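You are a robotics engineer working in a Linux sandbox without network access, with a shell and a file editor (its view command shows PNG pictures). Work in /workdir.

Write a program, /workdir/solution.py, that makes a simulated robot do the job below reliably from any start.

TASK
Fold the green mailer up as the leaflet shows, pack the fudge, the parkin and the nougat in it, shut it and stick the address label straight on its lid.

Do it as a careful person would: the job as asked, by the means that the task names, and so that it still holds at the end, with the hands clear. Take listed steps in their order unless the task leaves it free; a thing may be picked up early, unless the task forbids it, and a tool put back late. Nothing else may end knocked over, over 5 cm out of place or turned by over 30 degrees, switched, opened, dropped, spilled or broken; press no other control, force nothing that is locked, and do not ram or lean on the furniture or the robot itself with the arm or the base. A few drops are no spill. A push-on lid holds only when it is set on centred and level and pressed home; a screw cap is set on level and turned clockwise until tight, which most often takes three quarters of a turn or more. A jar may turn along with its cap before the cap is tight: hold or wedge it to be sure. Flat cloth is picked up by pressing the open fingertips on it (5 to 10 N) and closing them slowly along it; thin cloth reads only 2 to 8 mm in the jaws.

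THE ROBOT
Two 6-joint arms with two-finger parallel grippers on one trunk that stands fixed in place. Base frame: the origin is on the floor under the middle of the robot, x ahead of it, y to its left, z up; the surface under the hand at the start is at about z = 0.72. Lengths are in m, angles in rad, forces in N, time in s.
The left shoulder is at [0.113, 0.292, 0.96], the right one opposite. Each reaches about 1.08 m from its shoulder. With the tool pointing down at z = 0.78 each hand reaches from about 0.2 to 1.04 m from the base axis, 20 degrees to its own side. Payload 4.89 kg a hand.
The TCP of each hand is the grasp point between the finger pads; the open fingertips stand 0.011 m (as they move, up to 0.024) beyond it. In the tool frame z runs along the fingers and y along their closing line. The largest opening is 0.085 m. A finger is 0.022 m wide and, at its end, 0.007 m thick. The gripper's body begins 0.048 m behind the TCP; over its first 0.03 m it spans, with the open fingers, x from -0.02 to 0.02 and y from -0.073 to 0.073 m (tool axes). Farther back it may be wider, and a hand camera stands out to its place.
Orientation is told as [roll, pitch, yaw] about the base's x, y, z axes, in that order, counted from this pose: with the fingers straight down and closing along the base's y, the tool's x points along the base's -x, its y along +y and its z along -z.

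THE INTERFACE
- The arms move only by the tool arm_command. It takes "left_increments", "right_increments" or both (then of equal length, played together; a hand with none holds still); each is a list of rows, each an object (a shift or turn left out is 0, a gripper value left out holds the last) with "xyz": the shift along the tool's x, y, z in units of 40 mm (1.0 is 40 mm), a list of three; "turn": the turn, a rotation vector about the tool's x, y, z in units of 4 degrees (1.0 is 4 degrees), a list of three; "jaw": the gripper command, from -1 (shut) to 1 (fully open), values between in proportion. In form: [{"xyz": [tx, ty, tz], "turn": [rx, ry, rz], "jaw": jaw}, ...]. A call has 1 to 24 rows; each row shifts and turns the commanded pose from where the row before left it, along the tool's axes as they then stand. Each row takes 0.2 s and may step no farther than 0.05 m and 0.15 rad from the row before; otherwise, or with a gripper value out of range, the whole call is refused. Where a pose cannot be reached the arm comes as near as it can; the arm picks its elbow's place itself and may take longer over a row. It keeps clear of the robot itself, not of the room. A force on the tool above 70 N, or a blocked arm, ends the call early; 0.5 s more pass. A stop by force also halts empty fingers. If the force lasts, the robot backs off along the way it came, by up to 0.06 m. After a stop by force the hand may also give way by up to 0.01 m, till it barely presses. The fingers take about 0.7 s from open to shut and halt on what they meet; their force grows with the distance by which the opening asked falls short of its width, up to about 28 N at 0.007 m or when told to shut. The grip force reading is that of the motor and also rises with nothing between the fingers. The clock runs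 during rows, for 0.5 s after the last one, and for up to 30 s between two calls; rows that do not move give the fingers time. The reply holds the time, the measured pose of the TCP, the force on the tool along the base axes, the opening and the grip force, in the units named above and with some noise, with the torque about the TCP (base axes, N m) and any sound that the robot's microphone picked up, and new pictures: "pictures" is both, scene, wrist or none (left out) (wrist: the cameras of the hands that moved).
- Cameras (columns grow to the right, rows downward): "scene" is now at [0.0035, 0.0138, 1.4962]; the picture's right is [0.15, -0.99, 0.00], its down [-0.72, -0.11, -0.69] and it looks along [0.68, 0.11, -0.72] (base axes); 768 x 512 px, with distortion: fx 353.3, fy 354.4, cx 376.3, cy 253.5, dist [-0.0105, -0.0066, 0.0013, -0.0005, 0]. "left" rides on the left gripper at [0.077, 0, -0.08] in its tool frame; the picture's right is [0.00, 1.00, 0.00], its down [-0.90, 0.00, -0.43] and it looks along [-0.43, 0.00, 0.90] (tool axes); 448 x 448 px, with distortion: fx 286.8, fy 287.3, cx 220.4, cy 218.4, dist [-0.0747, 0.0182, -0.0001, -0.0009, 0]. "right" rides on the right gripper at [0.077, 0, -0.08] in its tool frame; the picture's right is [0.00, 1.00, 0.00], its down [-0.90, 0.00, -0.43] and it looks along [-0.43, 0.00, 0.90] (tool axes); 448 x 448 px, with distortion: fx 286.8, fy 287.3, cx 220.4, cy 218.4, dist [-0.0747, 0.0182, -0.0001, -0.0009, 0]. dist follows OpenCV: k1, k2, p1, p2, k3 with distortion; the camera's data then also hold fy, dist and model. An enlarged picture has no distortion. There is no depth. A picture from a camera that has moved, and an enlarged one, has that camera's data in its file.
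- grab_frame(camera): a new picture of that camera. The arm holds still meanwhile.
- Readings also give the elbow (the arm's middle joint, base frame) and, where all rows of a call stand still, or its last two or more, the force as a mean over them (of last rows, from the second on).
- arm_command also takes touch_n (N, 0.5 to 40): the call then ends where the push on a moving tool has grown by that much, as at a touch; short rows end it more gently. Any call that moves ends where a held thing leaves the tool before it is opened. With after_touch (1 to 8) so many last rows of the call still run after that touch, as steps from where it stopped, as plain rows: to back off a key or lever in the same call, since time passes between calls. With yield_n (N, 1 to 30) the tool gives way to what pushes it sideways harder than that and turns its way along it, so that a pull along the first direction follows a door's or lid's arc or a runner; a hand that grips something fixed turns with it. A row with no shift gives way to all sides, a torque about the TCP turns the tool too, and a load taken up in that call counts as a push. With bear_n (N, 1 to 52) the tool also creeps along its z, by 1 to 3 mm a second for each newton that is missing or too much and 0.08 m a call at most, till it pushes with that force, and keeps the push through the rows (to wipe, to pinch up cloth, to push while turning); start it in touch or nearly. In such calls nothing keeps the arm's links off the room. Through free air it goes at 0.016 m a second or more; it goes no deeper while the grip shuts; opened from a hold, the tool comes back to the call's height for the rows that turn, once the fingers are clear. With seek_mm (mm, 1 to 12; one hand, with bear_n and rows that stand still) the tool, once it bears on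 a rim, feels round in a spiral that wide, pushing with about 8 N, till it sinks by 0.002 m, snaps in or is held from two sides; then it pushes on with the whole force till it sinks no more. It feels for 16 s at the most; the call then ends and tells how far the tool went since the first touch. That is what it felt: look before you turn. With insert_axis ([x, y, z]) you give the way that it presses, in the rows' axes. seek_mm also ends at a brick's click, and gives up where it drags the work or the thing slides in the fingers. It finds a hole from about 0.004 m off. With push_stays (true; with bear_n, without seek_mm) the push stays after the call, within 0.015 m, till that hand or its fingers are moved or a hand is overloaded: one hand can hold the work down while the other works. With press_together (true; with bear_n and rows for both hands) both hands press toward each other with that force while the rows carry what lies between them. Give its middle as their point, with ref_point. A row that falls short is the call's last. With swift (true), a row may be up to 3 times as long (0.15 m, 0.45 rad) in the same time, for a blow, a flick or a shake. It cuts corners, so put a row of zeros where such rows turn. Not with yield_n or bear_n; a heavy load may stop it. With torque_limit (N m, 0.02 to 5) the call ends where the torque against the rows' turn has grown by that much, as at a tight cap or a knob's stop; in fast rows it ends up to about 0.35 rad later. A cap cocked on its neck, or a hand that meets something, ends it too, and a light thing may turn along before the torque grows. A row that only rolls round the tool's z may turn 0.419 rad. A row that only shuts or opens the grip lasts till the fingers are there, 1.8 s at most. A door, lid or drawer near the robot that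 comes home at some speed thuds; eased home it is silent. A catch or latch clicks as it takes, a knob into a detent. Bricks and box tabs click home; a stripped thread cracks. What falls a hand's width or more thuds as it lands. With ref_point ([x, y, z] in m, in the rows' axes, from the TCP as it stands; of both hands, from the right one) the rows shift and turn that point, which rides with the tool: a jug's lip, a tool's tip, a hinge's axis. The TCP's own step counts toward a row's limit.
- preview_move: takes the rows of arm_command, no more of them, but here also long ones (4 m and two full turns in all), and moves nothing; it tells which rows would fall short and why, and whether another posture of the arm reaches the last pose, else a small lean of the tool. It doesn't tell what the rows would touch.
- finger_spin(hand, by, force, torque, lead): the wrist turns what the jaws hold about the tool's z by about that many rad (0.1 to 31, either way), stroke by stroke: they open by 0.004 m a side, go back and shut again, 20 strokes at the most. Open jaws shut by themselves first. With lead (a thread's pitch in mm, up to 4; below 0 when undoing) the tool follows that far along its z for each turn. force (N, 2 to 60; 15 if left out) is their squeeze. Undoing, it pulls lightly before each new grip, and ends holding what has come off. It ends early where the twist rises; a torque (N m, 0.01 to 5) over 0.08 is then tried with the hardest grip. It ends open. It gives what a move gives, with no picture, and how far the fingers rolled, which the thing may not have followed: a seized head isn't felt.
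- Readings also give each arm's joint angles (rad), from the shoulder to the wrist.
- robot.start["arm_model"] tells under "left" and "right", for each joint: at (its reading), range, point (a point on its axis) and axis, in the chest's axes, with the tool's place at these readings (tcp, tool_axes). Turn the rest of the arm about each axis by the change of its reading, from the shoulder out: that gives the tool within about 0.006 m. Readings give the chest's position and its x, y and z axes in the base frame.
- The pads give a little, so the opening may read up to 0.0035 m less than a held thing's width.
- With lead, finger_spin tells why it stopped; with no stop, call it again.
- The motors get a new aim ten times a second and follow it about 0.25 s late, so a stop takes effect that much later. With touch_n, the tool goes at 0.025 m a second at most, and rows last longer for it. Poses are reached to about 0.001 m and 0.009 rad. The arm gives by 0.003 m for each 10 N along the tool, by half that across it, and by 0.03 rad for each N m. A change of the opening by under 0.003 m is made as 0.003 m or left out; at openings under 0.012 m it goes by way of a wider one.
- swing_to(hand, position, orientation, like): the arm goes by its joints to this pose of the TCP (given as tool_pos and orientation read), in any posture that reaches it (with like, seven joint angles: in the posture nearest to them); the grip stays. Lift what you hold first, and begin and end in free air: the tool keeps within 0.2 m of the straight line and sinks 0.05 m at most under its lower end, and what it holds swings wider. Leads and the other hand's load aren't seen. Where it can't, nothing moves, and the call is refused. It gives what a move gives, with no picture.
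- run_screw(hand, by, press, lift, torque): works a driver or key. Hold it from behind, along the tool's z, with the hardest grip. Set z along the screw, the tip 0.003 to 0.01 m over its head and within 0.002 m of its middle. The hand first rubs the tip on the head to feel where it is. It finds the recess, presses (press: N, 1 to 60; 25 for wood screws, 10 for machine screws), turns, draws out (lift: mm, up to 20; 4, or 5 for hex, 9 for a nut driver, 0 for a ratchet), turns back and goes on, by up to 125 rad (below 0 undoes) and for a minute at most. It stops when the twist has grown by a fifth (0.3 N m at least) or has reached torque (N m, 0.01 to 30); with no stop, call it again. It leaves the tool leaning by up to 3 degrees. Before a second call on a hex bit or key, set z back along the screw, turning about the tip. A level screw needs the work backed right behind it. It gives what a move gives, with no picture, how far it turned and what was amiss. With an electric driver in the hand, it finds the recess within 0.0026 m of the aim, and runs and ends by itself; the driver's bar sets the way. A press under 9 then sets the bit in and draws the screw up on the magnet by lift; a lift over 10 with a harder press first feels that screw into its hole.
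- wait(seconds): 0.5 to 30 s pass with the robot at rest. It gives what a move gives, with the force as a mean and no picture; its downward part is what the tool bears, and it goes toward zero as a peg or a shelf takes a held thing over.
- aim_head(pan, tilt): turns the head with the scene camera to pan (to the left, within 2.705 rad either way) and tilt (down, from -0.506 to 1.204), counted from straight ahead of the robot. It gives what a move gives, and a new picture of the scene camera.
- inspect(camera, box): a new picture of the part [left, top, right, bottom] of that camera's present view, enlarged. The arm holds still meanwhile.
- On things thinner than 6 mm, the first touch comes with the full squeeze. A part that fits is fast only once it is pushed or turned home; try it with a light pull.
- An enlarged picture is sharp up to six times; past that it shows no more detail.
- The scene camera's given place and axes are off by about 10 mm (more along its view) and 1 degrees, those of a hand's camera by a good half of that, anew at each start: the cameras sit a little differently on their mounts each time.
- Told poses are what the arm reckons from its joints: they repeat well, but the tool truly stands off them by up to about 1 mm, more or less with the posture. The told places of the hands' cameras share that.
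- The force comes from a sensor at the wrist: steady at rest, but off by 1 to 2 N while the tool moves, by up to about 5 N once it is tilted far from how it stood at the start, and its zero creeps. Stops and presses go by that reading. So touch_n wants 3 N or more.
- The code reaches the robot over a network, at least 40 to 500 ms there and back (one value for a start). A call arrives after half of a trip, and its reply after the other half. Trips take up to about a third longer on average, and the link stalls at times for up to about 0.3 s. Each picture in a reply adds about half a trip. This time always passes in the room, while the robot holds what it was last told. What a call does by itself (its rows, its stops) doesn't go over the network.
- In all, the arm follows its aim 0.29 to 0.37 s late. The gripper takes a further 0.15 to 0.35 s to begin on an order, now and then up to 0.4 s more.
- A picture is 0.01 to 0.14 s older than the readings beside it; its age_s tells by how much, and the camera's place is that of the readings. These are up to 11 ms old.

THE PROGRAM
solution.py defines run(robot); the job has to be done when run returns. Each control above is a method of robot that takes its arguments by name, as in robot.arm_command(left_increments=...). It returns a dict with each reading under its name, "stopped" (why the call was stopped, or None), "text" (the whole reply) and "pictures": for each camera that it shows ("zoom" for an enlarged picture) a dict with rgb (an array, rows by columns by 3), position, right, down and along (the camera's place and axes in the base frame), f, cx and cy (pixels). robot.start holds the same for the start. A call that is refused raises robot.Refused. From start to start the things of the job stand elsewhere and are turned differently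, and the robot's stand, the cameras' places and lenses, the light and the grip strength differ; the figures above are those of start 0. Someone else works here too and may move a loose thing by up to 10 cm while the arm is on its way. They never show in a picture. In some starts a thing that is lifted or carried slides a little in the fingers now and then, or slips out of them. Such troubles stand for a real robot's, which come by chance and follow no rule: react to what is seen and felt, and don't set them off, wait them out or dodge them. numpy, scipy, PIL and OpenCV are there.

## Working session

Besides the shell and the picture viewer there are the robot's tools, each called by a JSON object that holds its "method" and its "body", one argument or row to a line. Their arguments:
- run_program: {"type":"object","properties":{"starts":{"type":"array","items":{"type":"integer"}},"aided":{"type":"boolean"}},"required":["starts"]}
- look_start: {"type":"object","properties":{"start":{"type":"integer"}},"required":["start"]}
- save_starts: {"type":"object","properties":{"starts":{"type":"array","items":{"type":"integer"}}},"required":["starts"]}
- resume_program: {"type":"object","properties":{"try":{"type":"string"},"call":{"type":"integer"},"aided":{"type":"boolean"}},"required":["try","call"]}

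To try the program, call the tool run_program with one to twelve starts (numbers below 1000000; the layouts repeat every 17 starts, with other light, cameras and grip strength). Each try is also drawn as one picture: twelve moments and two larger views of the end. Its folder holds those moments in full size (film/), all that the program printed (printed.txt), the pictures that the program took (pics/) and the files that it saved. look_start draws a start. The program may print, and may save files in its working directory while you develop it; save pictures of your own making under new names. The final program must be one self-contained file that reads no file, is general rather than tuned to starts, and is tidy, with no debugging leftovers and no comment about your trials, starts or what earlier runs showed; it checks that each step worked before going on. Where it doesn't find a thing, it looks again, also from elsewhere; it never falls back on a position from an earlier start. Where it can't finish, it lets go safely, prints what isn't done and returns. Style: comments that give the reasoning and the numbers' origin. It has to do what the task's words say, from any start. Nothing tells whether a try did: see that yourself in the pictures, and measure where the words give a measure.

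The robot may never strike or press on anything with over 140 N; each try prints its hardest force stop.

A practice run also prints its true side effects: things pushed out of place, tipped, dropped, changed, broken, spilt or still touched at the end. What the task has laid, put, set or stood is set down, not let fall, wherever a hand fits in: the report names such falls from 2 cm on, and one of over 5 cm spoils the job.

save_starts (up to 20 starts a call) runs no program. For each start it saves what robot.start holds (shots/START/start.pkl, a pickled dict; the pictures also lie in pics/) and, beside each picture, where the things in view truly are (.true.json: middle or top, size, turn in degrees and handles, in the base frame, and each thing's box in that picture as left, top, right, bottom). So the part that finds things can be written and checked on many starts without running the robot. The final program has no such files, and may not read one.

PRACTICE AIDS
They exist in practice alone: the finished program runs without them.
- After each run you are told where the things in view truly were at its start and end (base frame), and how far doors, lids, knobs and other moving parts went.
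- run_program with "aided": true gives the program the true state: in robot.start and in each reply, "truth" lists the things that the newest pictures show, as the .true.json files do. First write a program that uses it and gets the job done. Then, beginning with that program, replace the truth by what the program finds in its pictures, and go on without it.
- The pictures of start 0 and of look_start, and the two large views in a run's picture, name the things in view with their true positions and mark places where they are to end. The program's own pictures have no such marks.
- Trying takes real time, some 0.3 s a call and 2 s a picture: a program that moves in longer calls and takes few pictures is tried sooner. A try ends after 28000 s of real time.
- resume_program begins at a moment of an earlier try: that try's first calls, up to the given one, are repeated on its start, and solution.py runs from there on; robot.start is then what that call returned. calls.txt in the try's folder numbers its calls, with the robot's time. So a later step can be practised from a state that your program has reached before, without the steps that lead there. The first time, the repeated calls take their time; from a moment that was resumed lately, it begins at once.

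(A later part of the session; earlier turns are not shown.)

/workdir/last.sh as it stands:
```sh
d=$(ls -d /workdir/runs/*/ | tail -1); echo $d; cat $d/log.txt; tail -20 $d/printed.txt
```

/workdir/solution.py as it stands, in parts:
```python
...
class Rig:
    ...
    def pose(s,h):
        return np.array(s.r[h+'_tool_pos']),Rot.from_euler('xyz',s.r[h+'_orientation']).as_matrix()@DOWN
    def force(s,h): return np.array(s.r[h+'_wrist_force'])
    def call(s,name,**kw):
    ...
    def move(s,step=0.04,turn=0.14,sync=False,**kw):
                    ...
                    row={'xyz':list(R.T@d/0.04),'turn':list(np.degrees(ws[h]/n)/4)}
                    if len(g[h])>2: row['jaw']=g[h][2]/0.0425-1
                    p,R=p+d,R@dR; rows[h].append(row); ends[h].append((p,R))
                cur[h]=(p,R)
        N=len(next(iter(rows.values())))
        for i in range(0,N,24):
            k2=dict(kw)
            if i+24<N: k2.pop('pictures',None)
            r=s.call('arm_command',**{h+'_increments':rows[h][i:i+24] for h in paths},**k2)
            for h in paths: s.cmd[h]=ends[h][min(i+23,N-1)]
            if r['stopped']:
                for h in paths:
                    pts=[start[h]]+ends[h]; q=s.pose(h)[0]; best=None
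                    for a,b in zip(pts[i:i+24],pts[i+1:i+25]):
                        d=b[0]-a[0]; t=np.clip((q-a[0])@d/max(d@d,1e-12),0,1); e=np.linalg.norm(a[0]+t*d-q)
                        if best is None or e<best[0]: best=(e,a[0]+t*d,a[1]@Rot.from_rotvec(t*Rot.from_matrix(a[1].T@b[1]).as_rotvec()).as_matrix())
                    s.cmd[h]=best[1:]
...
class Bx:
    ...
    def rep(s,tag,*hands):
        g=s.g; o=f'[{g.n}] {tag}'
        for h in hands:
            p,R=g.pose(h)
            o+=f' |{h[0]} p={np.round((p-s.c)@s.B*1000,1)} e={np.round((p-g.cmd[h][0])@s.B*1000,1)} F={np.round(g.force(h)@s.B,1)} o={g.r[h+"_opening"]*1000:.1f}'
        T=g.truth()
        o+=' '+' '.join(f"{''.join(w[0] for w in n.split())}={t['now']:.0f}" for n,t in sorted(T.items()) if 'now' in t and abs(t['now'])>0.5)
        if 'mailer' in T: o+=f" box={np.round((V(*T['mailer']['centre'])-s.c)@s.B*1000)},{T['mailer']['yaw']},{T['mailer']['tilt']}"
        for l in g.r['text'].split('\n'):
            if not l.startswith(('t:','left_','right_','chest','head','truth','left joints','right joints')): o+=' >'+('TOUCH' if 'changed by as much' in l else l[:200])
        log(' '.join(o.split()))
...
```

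```bash
cd /workdir; sh last.sh
```

```text
/workdir/runs/006_start0/
--- 0 0 0.001
[3] table |l p=[ 40.4 -151.8 24.5] e=[ 0.4 -0.2 0. ] F=[-0.2 -0. 0.6] o=0.0 box=[0. 0. 2.],-127.0,0 >TOUCH
[5] edge |l p=[ 40.1 -142.9 24.7] e=[ 0.1 -0. -0.3] F=[-0.3 -0.6 -0.2] o=0.0 box=[0. 0. 2.],-127.0,0 >TOUCH
[6] arc 0 |l p=[ 40.2 -142.6 24.9] e=[ 0.2 -0.7 -0.1] F=[-1. -2.6 -0.5] o=0.0 box=[0. 0. 2.],-127.0,0
[7] arc 2 |l p=[ 39.9 -142.3 26.9] e=[-0.1 -0.4 -0.6] F=[-1. -3.1 -0.3] o=0.0 bw=1 box=[0. 0. 2.],-127.0,1
[8] arc 4 |l p=[ 40.2 -142.4 29.1] e=[ 0.2 -0.6 -0.9] F=[-0.7 -3.7 -0.2] o=0.0 bw=1 box=[0. 0. 3.],-127.0,1
[9] arc 8 |l p=[ 40.1 -141.9 34.2] e=[ 0.1 -0.7 -0.8] F=[ 1.1 -3.8 -0.4] o=0.0 bw=2 fw=1 box=[0. 0. 4.],-127.0,2
[10] arc 12 |l p=[ 40.1 -141.6 38.9] e=[ 0.1 -1.2 -1. ] F=[ 0.9 -4.3 -0.7] o=0.0 bw=3 fw=2 low=1 row=1 box=[-1. 1. 5.],-127.0,3
[11] arc 16 |l p=[ 40.1 -140.8 44. ] e=[ 0.1 -1.6 -0.7] F=[-1. -5.6 -0.8] o=0.0 bw=5 fw=2 low=1 row=1 box=[-1. 1. 7.],-127.0,5
[12] arc 20 |l p=[ 40.2 -139.7 48.8] e=[ 0.2 -2.1 -0.7] F=[ 0.9 -8.7 -0.2] o=0.0 bw=6 fw=4 low=1 row=1 box=[-1. 1. 8.],-127.0,6
[13] arc 25 |l p=[ 40.3 -138.2 54.3] e=[ 0.3 -2.9 -1. ] F=[ 1. -10.9 0.5] o=0.0 bw=7 fw=5 low=1 row=1 box=[-1. 1. 9.],-127.0,7
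[14] arc 30 |l p=[ 40.6 -136. 59. ] e=[ 0.6 -3.7 -1.8] F=[ 0.7 -12.5 1.4] o=0.0 bw=7 fw=7 low=1 row=1 box=[-0. 2. 10.],-127.0,7
[15] arc 35 |l p=[ 40.8 -133. 65.5] e=[ 0.8 -4. -0.6] F=[ 1.4 -15.8 2. ] o=0.0 bw=8 fw=11 low=1 row=2 box=[-0. 2. 10.],-127.0,8
[16] arc 40 |l p=[ 40.8 -130.3 70.4] e=[ 0.8 -5.1 -0.6] F=[ 1.7 -18. 3.2] o=0.0 bw=8 fw=15 low=2 row=2 box=[-1. 3. 10.],-127.0,8
[17] off |l p=[ 40.1 -144.7 71.2] e=[0.1 0.5 0.2] F=[ 0.1 0.1 -0.2] o=0.0 box=[-0. 2. 2.],-127.0,0
[18] wait box=[-0. 2. 2.],-127.0,0
--- 0 0 0.003
[20] table |l p=[ 40.9 -151. 24.6] e=[0.9 0.6 0. ] F=[-0.1 0.1 0.5] o=0.0 box=[-0. 2. 2.],-127.0,0 >TOUCH
[22] edge |l p=[ 40.3 -140.2 24.7] e=[ 0.3 -0. -0.4] F=[-0.3 -0.9 -0.1] o=0.0 box=[-0. 2. 2.],-127.0,0 >TOUCH
[23] arc 0 |l p=[ 40.3 -139.2 24.7] e=[ 0.3 -2. -0.4] F=[ 0.9 -8.1 0.7] o=0.0 box=[-0. 2. 2.],-127.0,0
[24] arc 2 |l p=[ 40.3 -139. 26.1] e=[ 0.3 -1.9 -1.4] F=[-1.4 -8.2 -0.4] o=0.0 box=[-0. 2. 2.],-127.0,0
[25] arc 4 |l p=[ 40.4 -139.1 29.1] e=[ 0.4 -2. -0.9] F=[-1.1 -7.6 -0.2] o=0.0 bw=1 fw=1 box=[-0. 2. 3.],-127.0,1
[26] arc 8 |l p=[ 40.4 -138.5 33. ] e=[ 0.4 -2. -1.8] F=[ 0.9 -9.5 -0.2] o=0.0 bw=2 fw=2 box=[-0. 2. 4.],-127.0,2
[27] arc 12 |l p=[ 40.3 -138.3 38.3] e=[ 0.3 -2.7 -1.3] F=[ 1.3 -9.8 0. ] o=0.0 bw=3 fw=2 box=[-0. 2. 5.],-127.0,3
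[28] arc 16 |l p=[ 40.4 -137.6 43.4] e=[ 0.4 -3.1 -0.9] F=[ -0.9 -11.3 0.1] o=0.0 bw=4 fw=4 low=1 row=1 box=[-1. 3. 6.],-127.0,4
[29] arc 20 |l p=[ 40.2 -136.7 47.8] e=[ 0.2 -3.8 -1.1] F=[ 0.7 -12.2 0.6] o=0.0 bw=5 fw=5 low=1 row=1 box=[-1. 3. 7.],-127.0,5
[30] arc 25 |l p=[ 40.4 -135.1 53.2] e=[ 0.4 -4.4 -1.3] F=[ 1.3 -16. 1.6] o=0.0 bw=5 fw=8 low=1 row=1 box=[-1. 3. 7.],-127.0,5
[31] arc 30 |l p=[ 40.6 -132.9 58.9] e=[ 0.6 -5.1 -1. ] F=[ 1.1 -17.6 2. ] o=0.0 bw=6 fw=11 low=1 row=1 box=[-1. 3. 8.],-126.0,6
[32] arc 35 |l p=[ 40.8 -129.1 64.6] e=[ 0.8 -4.5 -0.4] F=[ 1.4 -16. 2.5] o=0.0 bw=4 fw=21 low=1 row=1 box=[-0. 4. 6.],-126.0,4
[33] arc 40 |l p=[ 40.5 -122.9 69.2] e=[ 0.5 -2. -0.6] F=[ 3.3 -9.8 1.7] o=0.0 bw=1 fw=36 low=1 row=1 box=[-1. 3. 2.],-126.0,1
[34] off |l p=[ 39.4 -139.7 70. ] e=[-0.6 1.2 0.2] F=[0.2 0.3 0. ] o=0.0 fw=13 box=[-1. 3. 2.],-126.0,0
[35] wait fw=13 box=[-1. 3. 2.],-126.0,0
```

```bash
cd /workdir
ls -l --time-style=full-iso runs/006_start0 solution.py | cut -c25-; cat > tmp/top.py <<'E'
import json,numpy as np,cv2,pickle
T=[]
for i in range(17):
    c=pickle.load(open(f'shots/{i}/start.pkl','rb'))['pictures']['scene']
    s=200
    u,v=np.meshgrid(np.arange(360),np.arange(260)); y=0.9-u/s; x=1.4-v/s
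    P=np.stack([x,y,0*x+0.72],-1)-c['position']
    z=P@c['along']; a=(P@c['right'])/z; b=(P@c['down'])/z; r=a*a+b*b; k=1+c['dist'][0]*r+c['dist'][1]*r*r
    o=cv2.remap(c['rgb'][...,::-1].copy(),(c['cx']+c['f']*a*k).astype('f4'),(c['cy']+c['fy']*b*k).astype('f4'),cv2.INTER_AREA)
    for X in (0.4,0.6,0.8,1.0): cv2.line(o,(0,int((1.4-X)*s)),(360,int((1.4-X)*s)),(255,255,255),1)
    for Y in (-.4,0,.4): cv2.line(o,(int((0.9-Y)*s),0),(int((0.9-Y)*s),260),(255,255,255),1)
    cv2.putText(o,str(i),(5,20),0,0.7,(0,0,255),2); T.append(o)
T+=[0*o]*3
cv2.imwrite('tmp/a.png',np.vstack([np.hstack(T[i:i+4]) for i in range(0,20,4)]))
E
python3 tmp/top.py
```

```text
 5928 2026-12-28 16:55:52.627970024 +0000 solution.py



     919 1970-01-01 00:00:00.000000000 +0000 calls.txt
    4096 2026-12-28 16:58:40.553643158 +0000 film
 1400379 1970-01-01 00:00:00.000000000 +0000 film.png
    3381 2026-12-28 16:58:18.201642341 +0000 log.txt
       0 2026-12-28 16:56:18.020620731 +0000 printed.txt
    5928 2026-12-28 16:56:17.741614987 +0000 solution.py
```

View /workdir/tmp/a.png

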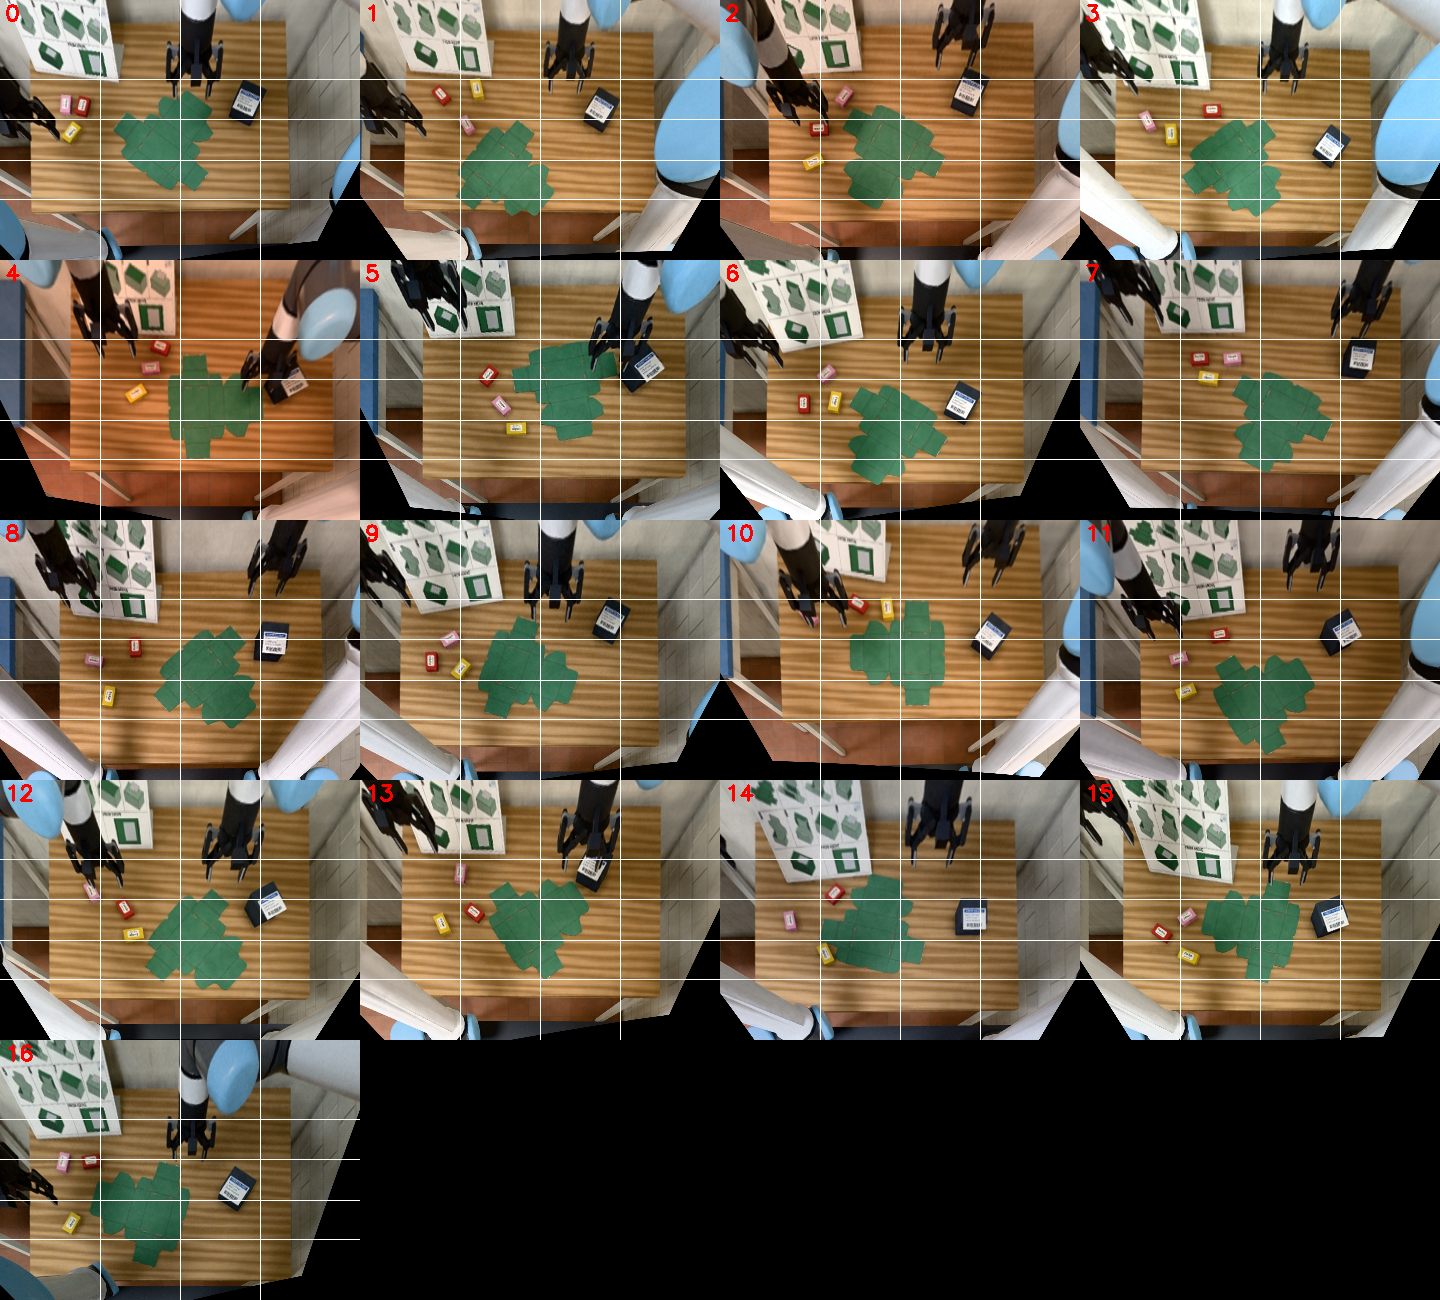

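```bash
cd /workdir
cat > src/motion.py <<'E'
from dataclasses import dataclass, replace
from itertools import product

import cv2
import numpy as np
from scipy import ndimage, optimize
from scipy.spatial.transform import Rotation

# ---------------------------------------------------------------------------
# Small geometry.  Lengths are in mm and angles in degrees throughout; they are
# converted only where the robot is read or commanded.
# ---------------------------------------------------------------------------

HANDS = ('left', 'right')
OTHER = {'left': 'right', 'right': 'left'}
SIDE = {'left': -1, 'right': 1}     # sign of the mailer's x on that hand's side
UP = np.array([0., 0., 1.])
TOOL_DOWN = np.diag([-1., 1., -1.])  # tool axes at orientation [0, 0, 0]
OPEN = 85.                          # widest opening
FINGER = 7.                         # thickness of a fingertip


class Failed(Exception):
    """A step did not work and cannot be put right."""


def vec(*values):
    return np.array(values, float)


def sin(angle):
    return np.sin(np.radians(angle))


def cos(angle):
    return np.cos(np.radians(angle))


def heading(v):
    return np.degrees(np.arctan2(v[1], v[0]))


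def wrap(angle, period=360.):
    return (angle + period / 2) % period - period / 2


def unit(v):
    return v / np.linalg.norm(v)


def turn(rotation_vector):
    return Rotation.from_rotvec(np.radians(rotation_vector)).as_matrix()


def level(angle):
    """Level unit vector with this heading."""
    return vec(cos(angle), sin(angle), 0)


def tip_depth(opening):
    """How far the fingertips stand beyond the TCP: they swing on 57 mm links,
    from 24 mm when shut to 11 mm when open."""
    return 24.2 - 53 * (1 - np.sqrt(1 - (opening / 114.3 - 0.08) ** 2))


@dataclass
class Frame:
    """Where a thing stands: a point and a turn about the vertical."""
    origin: np.ndarray
    yaw: float

    def way(self, x, y, z=0.):
        return turn(self.yaw * UP) @ vec(x, y, z)

    def at(self, x, y, z=0.):
        return self.origin + self.way(x, y, z)

    def to_world(self, points):
        return self.origin + np.asarray(points) @ turn(self.yaw * UP).T

    def to_local(self, points):
        return (np.asarray(points) - self.origin) @ turn(self.yaw * UP)


@dataclass
class Pose:
    """A hand's pose.  The tool is first turned by yaw about the vertical, then
    leant by the level rotation vector lean.  Yaw is not wrapped, so that moving
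    between two poses never takes the way through the wrist's end stop."""
    tcp: np.ndarray
    yaw: float
    lean: np.ndarray
    opening: float

    @property
    def axes(self):
        return turn(self.lean) @ turn(self.yaw * UP) @ TOOL_DOWN

    @property
    def tip(self):
        return self.tcp + self.axes[:, 2] * tip_depth(self.opening)

    def shifted(self, by):
        return replace(self, tcp=self.tcp + by)

    def at_height(self, z):
        return self.shifted((z - self.tip[2]) * UP)

    def jaws(self, opening):
        return replace(self, opening=opening)

    def toward(self, other, part):
        return Pose(self.tcp + part * (other.tcp - self.tcp), self.yaw + part * (other.yaw - self.yaw),
                    self.lean + part * (other.lean - self.lean), other.opening)


def tip_pose(tip, yaw, opening=0., lean=0., toward=0., corner=None):
    """Pose with the fingertips' middle at tip and the wrist leaning toward a
    heading.  With corner, a direction, it is the tips' foremost edge in that
    direction that lies at tip (a finger is 22 mm wide)."""
    pose = Pose(tip, yaw, lean * level(toward + 90), opening)
    axes = pose.axes
    offset = vec(0, 0, tip_depth(opening))
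    if corner is not None:
        along = corner @ axes[:, :2]
        offset[:2] = np.sign(along) * (abs(along) > 0.1) * (11, opening / 2 + FINGER)
    return pose.shifted(-axes @ offset)


# ---------------------------------------------------------------------------
# The arms
# ---------------------------------------------------------------------------

def arm_points(hand, pose):
    """Shoulder, elbow, the three wrist joints and the TCP for this pose in the
    arm's usual posture, or None if it is out of reach.  The link lengths are the
    distances between the joints of the robot's arm model."""
    mirror = vec(1, SIDE[hand], 1)      # work it out for the right arm
    pan_axis = vec(60, -420, 960)
    tcp, x, z = pose.tcp * mirror, pose.axes[:, 0] * mirror, pose.axes[:, 2] * mirror
    wrist3 = tcp - 242 * z
    out = wrist3 - pan_axis
    if np.hypot(*out[:2]) < 200:
        return None
    pan = heading(out) - np.degrees(np.arcsin(134 / np.hypot(*out[:2])))
    ahead, across = level(pan), level(pan + 90)
    link = unit(np.cross(z, across))
    wrist2 = wrist3 - 100 * link
    wrist1 = wrist2 - 127 * across
    reach = vec((wrist1 - pan_axis) @ ahead, wrist1[2] - pan_axis[2])
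    span = np.linalg.norm(reach)
    # 425 + 392 mm is the straight arm; the last joint stops at 175 degrees.
    if not 150 < span < 805 or x @ link > cos(12):
        return None
    rise = heading(reach) + np.degrees(np.arccos((span ** 2 + 425 ** 2 - 392 ** 2) / (850 * span)))
    elbow = pan_axis + 425 * (cos(rise) * ahead + sin(rise) * UP) + 7 * across
    return np.array([pan_axis + 138 * across, elbow, wrist1, wrist2, wrist3, tcp]) * mirror


def arm_balls(hand, pose):
    """Balls (x, y, z, radius) that cover forearm, wrist, gripper and camera."""
    _, elbow, wrist1, wrist2, wrist3, tcp = arm_points(hand, pose)
    x, y, z = pose.axes.T
    half = pose.opening / 2
    links = [(elbow, wrist1, 60), (wrist1, wrist2, 62), (wrist2, wrist3, 62), (wrist3, tcp - 90 * z, 45),
             (tcp - 80 * z + 40 * x, tcp - 80 * z + 77 * x, 20)]
    for s in (-1, 1):
        links += [(pose.tip - 10 * z + s * (half + 3) * y, pose.tip - 40 * z + s * (half + 8) * y, 13),
                  (pose.tip - 50 * z + s * (half + 15) * y, tcp - 80 * z + s * 50 * y, 20)]
    return np.vstack([np.c_[np.linspace(a, b, 5), np.full(5, r)] for a, b, r in links])


def arm_gap(left, right):
    """Room between the two arms at these poses; negative if one can't be reached."""
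    if arm_points('left', left) is None or arm_points('right', right) is None:
        return -1e3
    a, b = arm_balls('left', left), arm_balls('right', right)
    return (np.linalg.norm(a[:, None, :3] - b[:, :3], axis=2) - a[:, None, 3] - b[:, 3]).min()


def wrist_yaw(hand, point, yaw, period=360.):
    """Of the yaws equal to this one, that nearest the middle of the wrist's range."""
    out = point[:2] * vec(1, SIDE[hand]) - (60, -420)
    middle = SIDE[hand] * (heading(out) - np.degrees(np.arcsin(134 / max(np.hypot(*out), 200))))
    return middle + wrap(yaw - middle, period)


class Arms:
    """Turns absolute poses into the robot's incremental rows."""

    def __init__(self, robot):
        self.robot = robot
        self.reading = dict(robot.start)
        self.aim = {hand: self.measured(hand) for hand in HANDS}    # the commanded poses
        self.pressing = set()

    def call(self, name, **arguments):
        reply = getattr(self.robot, name)(**arguments)
        self.reading.update(reply)
        return reply

    def measured(self, hand):
        tcp = 1000 * np.array(self.reading[hand + '_tool_pos'])
        rotation = Rotation.from_euler('xyz', self.reading[hand + '_orientation']).as_matrix()
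        back = rotation[:, 2]
        lean = np.degrees(np.arctan2(np.hypot(*back[:2]), back[2])) * level(heading(back) + 90)
        yaw = wrist_yaw(hand, tcp + 242 * back, heading(turn(-lean) @ rotation[:, 0]))
        return Pose(tcp, yaw, lean, float(np.clip(self.opening(hand), 0, OPEN)))

    def opening(self, hand):
        return 1000 * self.reading[hand + '_opening']

    def force(self, hand):
        return np.array(self.reading[hand + '_wrist_force'])

    def heard(self, sound):
        return sound in self.reading['text']

    def go(self, hand, *poses, **options):
        return self.move({hand: poses}, **options)

    def move(self, paths, step=45., swing=8., **options):
        """Lead each hand through its poses, in step with the other, in rows of at
        most step mm and swing degrees.  Returns whether the move was stopped."""
        rows = {hand: [self.aim[hand]] for hand in paths}
        for k in range(max(map(len, paths.values()))):
            legs = {hand: (rows[hand][-1], path[min(k, len(path) - 1)]) for hand, path in paths.items()}
            count = max(self._rows_needed(a, b, step, swing) for a, b in legs.values())
            for hand, (a, b) in legs.items():
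                rows[hand] += [a.toward(b, (i + 1) / count) for i in range(count)]
        for first in range(0, max(map(len, rows.values())) - 1, 24):
            part = {hand: poses[first:first + 25] for hand, poses in rows.items()}
            if self._play(part, options):
                return True
        return False

    @staticmethod
    def _rows_needed(a, b, step, swing):
        marks = Rotation.from_matrix([a.toward(b, t).axes for t in np.linspace(0, 1, 9)])
        angle = 8 * np.degrees((marks[:-1].inv() * marks[1:]).magnitude().max())
        return max(1, int(np.ceil(max(np.linalg.norm(b.tcp - a.tcp) / step, angle / swing) - 1e-6)))

    def _play(self, part, options):
        """One arm_command.  The robot keeps a hand's commanded pose from call to
        call, except that a hand without rows settles where it stands and a stop
        leaves the aim as far along the rows as the tool got."""
        increments = {}
        for hand, poses in part.items():
            increments[hand + '_increments'] = [
                {'xyz': ((b.tcp - a.tcp) @ a.axes / 40).tolist(),
                 'turn': (np.degrees(Rotation.from_matrix(a.axes.T @ b.axes).as_rotvec()) / 4).tolist(),
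                 **({'jaw': 2 * b.opening / OPEN - 1} if b.opening != a.opening else {})}
                for a, b in zip(poses, poses[1:])]
        stopped = self.call('arm_command', **increments, **options)['stopped']
        self.pressing -= set(part)
        for hand in HANDS:
            now = self.measured(hand)
            if hand in part:
                self.aim[hand] = self._nearest(part[hand], now.tcp) if stopped else part[hand][-1]
                if 'bear_n' in options:
                    z = self.aim[hand].axes[:, 2]
                    self.aim[hand] = self.aim[hand].shifted(z * ((now.tcp - self.aim[hand].tcp) @ z))
            elif np.linalg.norm(now.tcp - self.aim[hand].tcp) > 1.5 and hand not in self.pressing:
                self.aim[hand] = replace(self.aim[hand], tcp=now.tcp)
        return bool(stopped)

    @staticmethod
    def _nearest(poses, point):
        options = []
        for a, b in zip(poses, poses[1:]):
            line = b.tcp - a.tcp
            options.append(a.toward(b, np.clip((point - a.tcp) @ line / (line @ line + 1e-9), 0, 1)))
        return min(options, key=lambda pose: np.linalg.norm(pose.tcp - point))

    def feel(self, hand, way, force=3., step=2.):
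        """Move by way until something is touched; returns whether it was."""
        return self.go(hand, self.aim[hand].shifted(way), step=step, touch_n=force)

    def jaws(self, hand, opening):
        self.go(hand, self.aim[hand].jaws(opening))

    def press(self, hand, force):
        """Press along the fingers and go on pressing while the other hand works."""
        self.go(hand, *[self.aim[hand]] * 4, bear_n=force, push_stays=True)
        self.pressing.add(hand)
E
cat > src/dev.py <<'E'

np.set_printoptions(suppress=True,linewidth=200)
def log(*a):
    with open('log.txt','a') as f: print(*a,file=f)
_call=Arms.call
def _c(s,name,**k):
    s.n=getattr(s,'n',0)+1
    r=_call(s,name,**k)
    for l in r['text'].split('\n'):
        if name!='inspect' and l and not l.startswith(('t:','left_','right_','chest','head','truth','left joints','right joints')) and 'changed by as much' not in l: log(f'   [{s.n}]>',l[:250])
    return r
Arms.call=_c
def truth(g): return {t['name'].replace('green mailer ','').replace('green ',''):t for t in g.reading.get('truth',[])}
def tbox(g):
    m=truth(g)['mailer']; return Frame(vec(m['centre'][0]*1000,m['centre'][1]*1000,720),m['yaw'])
def rep(g,b,tag,*hands):
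    o=f'[{getattr(g,"n",0)} {g.reading["t"]:.0f}s] {tag}'; B=turn(b.yaw*UP)
    for h in hands:
        m=g.measured(h)
        o+=f' |{h[0]} tip={np.round(b.to_local(m.tip),1)} e={np.round((m.tcp-g.aim[h].tcp)@B,1)} F={np.round(g.force(h)@B,1)} o={g.opening(h):.1f}'
    T=truth(g)
    o+=' '+' '.join(f"{''.join(w[0] for w in n.split())}={t['now']:.0f}" for n,t in sorted(T.items()) if 'now' in t and abs(t['now'])>0.5)
    if 'mailer' in T: o+=f" box={np.round(b.to_local(vec(*T['mailer']['centre'])*1000))},{T['mailer']['yaw']},{T['mailer']['tilt']}"
    log(' '.join(o.split()))
def zoom(g,p,r=250):
    c=g.cam if hasattr(g,'cam') else g.call('grab_frame',camera='scene')['pictures']['scene']
    g.cam=c; d=p/1000-c['position']; z=d@c['along']; u=c['cx']+c['f']*(d@c['right'])/z; v=c['cy']+c['f']*(d@c['down'])/z; w=c['f']*r/1000/z
    return g.call('inspect',camera='scene',box=[int(max(0,u-w)),int(max(0,v-w*2/3)),int(min(768,u+w)),int(min(512,v+w*2/3))])
E
cat > src/exp.py <<'E'
def run(robot):
    g=Arms(robot); b=tbox(g); A,Bh='right','left'
    pin=tip_pose(b.at(20,35,8),wrist_yaw(A,b.origin,b.yaw-90+180),0,25,-90)
    yaw=wrist_yaw(Bh,b.origin,b.yaw+90)  # camera toward box -y, finger's narrow side leads
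    def P(y,z): return tip_pose(b.at(-30,y,z),yaw,corner=b.way(0,1))
    log(arm_gap(P(-30,55),pin),pin.yaw,yaw)
    g.move({A:[pin.shifted(100*UP),pin],Bh:[P(-145,100),P(-145,6)]})
    g.press(A,22); rep(g,b,'pin',A)
    g.feel(Bh,-12*UP); rep(g,b,'table',Bh)
    g.go(Bh,g.aim[Bh].shifted(0.5*UP))
    g.feel(Bh,b.way(0,20),4,1); rep(g,b,'edge',Bh)
    e=g.aim[Bh]; L=72.6; r=L-1.5
    arc=lambda a,r=r: e.shifted(b.way(0,L-r*cos(a),r*sin(a)))
    for a0 in range(0,70,14):
        g.go(Bh,*[arc(a) for a in np.linspace(a0,a0+14,5)]); rep(g,b,f'arc {a0+14}',Bh)
    g.go(Bh,arc(70,L+5),arc(45,L+8),P(-125,35),step=8); rep(g,b,'off',Bh)
    for a in (80,90,100,110,120,130):
        z=min(50,L*sin(a)-12)
        g.go(Bh,P(-64-z*cos(a)/sin(a)-1.4 if a>90 else -64-L*cos(a),z),step=5); rep(g,b,f'push {a}',Bh)
        g.go(Bh,P(-64-L*cos(a-35)-8,z),step=10); rep(g,b,f'  rest')
    g.call('wait',seconds=20); rep(g,b,'wait')
    g.move({A:[g.aim[A].shifted(150*UP)],Bh:[g.aim[Bh].shifted(100*UP)]}); rep(g,b,'up',A,Bh)
    g.go(A,tip_pose(vec(450,-350,950),0))
    yaw=wrist_yaw(Bh,b.origin,b.yaw,180)
    gp=tip_pose(b.at(-30,-64,45),yaw,40)
    g.go(Bh,gp.shifted(80*UP),gp); g.jaws(Bh,0); rep(g,b,'grip',Bh); log(g.reading['left_finger_force'])
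    b2=Frame(vec(500,50,720),-90)
    g.go(Bh,replace(g.aim[Bh],tcp=b2.to_world(b.to_local(gp.tcp)),yaw=yaw+b2.yaw-b.yaw),step=15,swing=4); rep(g,b2,'dragged',Bh)
    g.jaws(Bh,40); g.go(Bh,g.aim[Bh].shifted(100*UP),tip_pose(vec(450,350,950),0),pictures='scene'); rep(g,b2,'end',Bh)
E
cat > mk.sh <<'E'
cd /workdir; cat src/motion.py src/dev.py src/exp.py > solution.py; python3 -c "import solution"
E
sh mk.sh
```

```text
(no output)
```

{"method": "run_program", "body": {
  "starts": [0],
  "aided": true
}}

```text
start 0: the program ran to its end; ended at 97 s after 31 calls; force stops 0; side effects: none; picture: runs/007_start0/film.png
truly, at the start (base frame, m): green mailer middle [0.65, 0.095, 0.721], turned -128.0 degrees; fudge middle [0.744, 0.534, 0.728], turned 142.0 degrees; green mailer inside top [0.653, 0.093, 0.723], turned -128.0 degrees; parkin middle [0.876, 0.477, 0.728], turned 165.0 degrees; nougat middle [0.885, 0.56, 0.728], turned 175.0 degrees; address label middle [0.806, -0.307, 0.795], turned -115.0 degrees; green mailer right outer wall middle [0.564, -0.016, 0.721], turned to 0.0 degrees (shut 90.0, open 0.0); green mailer right wall top middle [0.54, -0.047, 0.721], turned to 0.0 degrees (shut 90.0, open 0.0); green mailer right inner wall middle [0.516, -0.078, 0.721], turned to 0.0 degrees (shut 90.0, open 0.0); green mailer right back ear middle [0.65, -0.067, 0.721], turned to 0.0 degrees (shut 90.0, open 0.0); green mailer right front ear middle [0.493, 0.054, 0.721], turned to -0.0 degrees (shut 90.0, open 0.0); green mailer back wall middle [0.73, 0.034, 0.721], turned to -0.0 degrees (shut 90.0, open 0.0); green mailer front wall middle [0.571, 0.157, 0.721], turned to 0.0 degrees (shut 90.0, open 0.0); green mailer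 right lid wing middle [0.735, -0.122, 0.721], turned to 0.0 degrees (shut 90.0, open 0.0); green mailer left front ear middle [0.65, 0.258, 0.721], turned to -0.0 degrees (shut 90.0, open 0.0); green mailer lid middle [0.808, -0.027, 0.721], turned to -0.0 degrees (shut 90.0, open 0.0)
truly, at the end (base frame, m): green mailer middle [0.651, 0.099, 0.722], turned -128.0 degrees; fudge middle [0.744, 0.534, 0.728], turned 142.0 degrees; green mailer inside top [0.654, 0.096, 0.723], turned -128.0 degrees; parkin middle [0.876, 0.477, 0.728], turned 165.0 degrees; nougat middle [0.885, 0.56, 0.728], turned 175.0 degrees; address label middle [0.806, -0.307, 0.795], turned -115.0 degrees; green mailer left front ear middle [0.651, 0.261, 0.722], turned to 0.0 degrees (shut 90.0, open 0.0); green mailer front wall middle [0.572, 0.16, 0.722], turned to 0.6 degrees (shut 90.0, open 0.0); green mailer right inner wall middle [0.516, -0.074, 0.722], turned to -0.0 degrees (shut 90.0, open 0.0); green mailer right front ear middle [0.493, 0.058, 0.722], turned to -0.0 degrees (shut 90.0, open 0.0); green mailer right wall top middle [0.541, -0.043, 0.722], turned to -0.0 degrees (shut 90.0, open 0.0); green mailer left outer wall middle [0.737, 0.209, 0.722], turned to 0.0 degrees (shut 90.0, open 0.0); green mailer left wall top middle [0.761, 0.241, 0.722], turned to -0.0 degrees (shut 90.0, open 0.0); green mailer right back ear middle [0.65, -0.064, 0.722], turned to 0.0 degrees (shut 90.0, open 0.0); green mailer left inner wall middle [0.785, 0.272, 0.722], turned to -0.0 degrees (shut 90.0, open 0.0); green mailer right outer wall middle [0.565, -0.012, 0.722], turned to 0.0 degrees (shut 90.0, open 0.0)
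truly, parts that move: green mailer right outer wall turns from 90 (shut) to 0 (open) degrees: 0 at the start, 0 to 0 on the way, 0 at the end; green mailer right wall top turns from 90 (shut) to 0 (open) degrees: 0 at the start, 0 to 0 on the way, -0 at the end; green mailer right inner wall turns from 90 (shut) to 0 (open) degrees: 0 at the start, 0 to 0 on the way, -0 at the end; green mailer right back ear turns from 90 (shut) to 0 (open) degrees: 0 at the start, 0 to 0 on the way, 0 at the end; green mailer right front ear turns from 90 (shut) to 0 (open) degrees: -0 at the start, -0 to -0 on the way, -0 at the end; green mailer back wall turns from 90 (shut) to 0 (open) degrees: -0 at the start, -0 to -0 on the way, -0 at the end; green mailer front wall turns from 90 (shut) to 0 (open) degrees: 0 at the start, 0 to 0.6 on the way, 0.6 at the end; green mailer right lid wing turns from 90 (shut) to 0 (open) degrees: 0 at the start, 0 to 0 on the way, 0 at the end
```

```bash
cd /workdir; sh last.sh
```

```text
/workdir/runs/007_start0/
19.725621287693492 -38.0 -37.99999999999999
[2 5s] pin |r tip=[16.5 34.4 5.4] e=[-2.1 0.3 0.7] F=[ 8.3 0.9 19.2] o=0.0 box=[-3. -1. 1.],-128.0,0
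[3 7s] table |l tip=[ -29.1 -155.9 0.4] e=[ 0.9 0.1 -0. ] F=[ 0. -0.2 0.4] o=0.0 box=[-3. -1. 1.],-128.0,0
[5 11s] edge |l tip=[ -29. -148.5 0.6] e=[ 1. 0. -0.3] F=[-0.3 -0.4 0.1] o=0.0 box=[-3. -1. 1.],-128.0,0
[6 13s] arc 14 |l tip=[ -29.9 -144.4 17.4] e=[ 0.1 0.5 -0.7] F=[ 0.1 -0.3 -0.2] o=0.0 fw=1 box=[-3. -1. 1.],-128.0,0
[7 15s] arc 28 |l tip=[ -29.5 -138.4 34.5] e=[0.5 0.3 0.2] F=[ 0. -0.2 -0.3] o=0.0 fw=1 box=[-3. -1. 1.],-128.0,0
[8 17s] arc 42 |l tip=[ -29.8 -128.8 47.9] e=[ 0.2 0. -0.6] F=[ 0.2 -0.5 -0.3] o=0.0 fw=1 box=[-3. -1. 1.],-128.0,0
[9 19s] arc 56 |l tip=[ -29.5 -115.7 59.4] e=[ 0.5 -0. -0.4] F=[-0.3 -0.2 -0.3] o=0.0 fw=1 box=[-3. -1. 1.],-128.0,0
[10 21s] arc 70 |l tip=[ -29.6 -100.2 67.1] e=[ 0.4 0.1 -0.6] F=[-0.2 -0. -0.1] o=0.0 fw=1 box=[-3. -1. 1.],-128.0,0
[11 24s] off |l tip=[ -29.5 -136.1 34.8] e=[ 0.5 -0.1 -0.2] F=[-0.1 -0.6 0.6] o=0.0 fw=1 box=[-3. -1. 1.],-128.0,0
[12 27s] push 80 |l tip=[-30. -87.4 50. ] e=[ 0. 0.2 -0. ] F=[-0.1 -0.7 0.1] o=0.0 fw=1 box=[-3. -1. 1.],-128.0,0
[13 29s] rest fw=1 box=[-3. -1. 1.],-128.0,0
[14 33s] push 90 |l tip=[-29.6 -75.2 49.8] e=[ 0.4 -0.2 -0.2] F=[ 0.2 -0.5 0.3] o=0.0 fw=1 box=[-3. -1. 1.],-128.0,0
[15 35s] rest fw=1 box=[-3. -1. 1.],-128.0,0
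[16 38s] push 100 |l tip=[-29.7 -66.7 49.9] e=[ 0.3 0.8 -0.1] F=[-0.5 -0.2 0. ] o=0.0 fw=1 box=[-3. -1. 1.],-128.0,0
[17 40s] rest fw=1 box=[-4. -0. 1.],-128.0,0
[18 44s] push 110 |l tip=[-29.5 -58.1 49.9] e=[ 0.5 0.1 -0.1] F=[ 0.2 -0.2 0.3] o=0.0 fw=1 box=[-4. -1. 1.],-128.0,0
[19 46s] rest fw=1 box=[-4. -1. 1.],-128.0,0
[20 49s] push 120 |l tip=[-29.9 -47.8 49.5] e=[ 0.1 -0.2 -0.5] F=[ 0.1 -0.4 0. ] o=0.0 fw=1 box=[-4. -1. 1.],-128.0,0
[21 51s] rest fw=1 box=[-4. -1. 1.],-128.0,0
[22 54s] push 130 |l tip=[-29.6 -39.4 43.5] e=[ 0.4 0.4 -0.1] F=[-0. -0.1 -0.3] o=0.0 fw=1 box=[-4. -1. 1.],-128.0,0
[23 56s] rest fw=1 box=[-4. -1. 1.],-128.0,0
[24 76s] wait fw=1 box=[-4. -1. 1.],-128.0,0
[25 78s] up |r tip=[ 15.3 32.1 145.6] e=[-3.5 -1.9 -9.1] F=[-0.2 0.2 -0.1] o=0.0 |l tip=[-30. -76.1 143.8] e=[-0. 0.6 0.2] F=[ 0.1 -0.1 -0.3] o=0.0 fw=1 box=[-4. -2. 2.],-128.0,0
[28 87s] grip |l tip=[-30.1 -63.7 43. ] e=[-0. 0.3 -0.2] F=[-0.1 0. -0.1] o=0.0 fw=1 box=[-4. -2. 2.],-128.0,0
22.7
[29 91s] dragged |l tip=[-29.7 -63.6 43.5] e=[0.4 0.3 0.3] F=[0. 0.4 0.1] o=0.0 fw=1 box=[-49. 151. 2.],-128.0,0
[31 97s] end |l tip=[-299.4 -50.1 229.9] e=[ 0.5 -0.1 -0.1] F=[ 0.2 -0.2 -0.5] o=0.0 fw=1 box=[-49. 151. 2.],-128.0,0
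```

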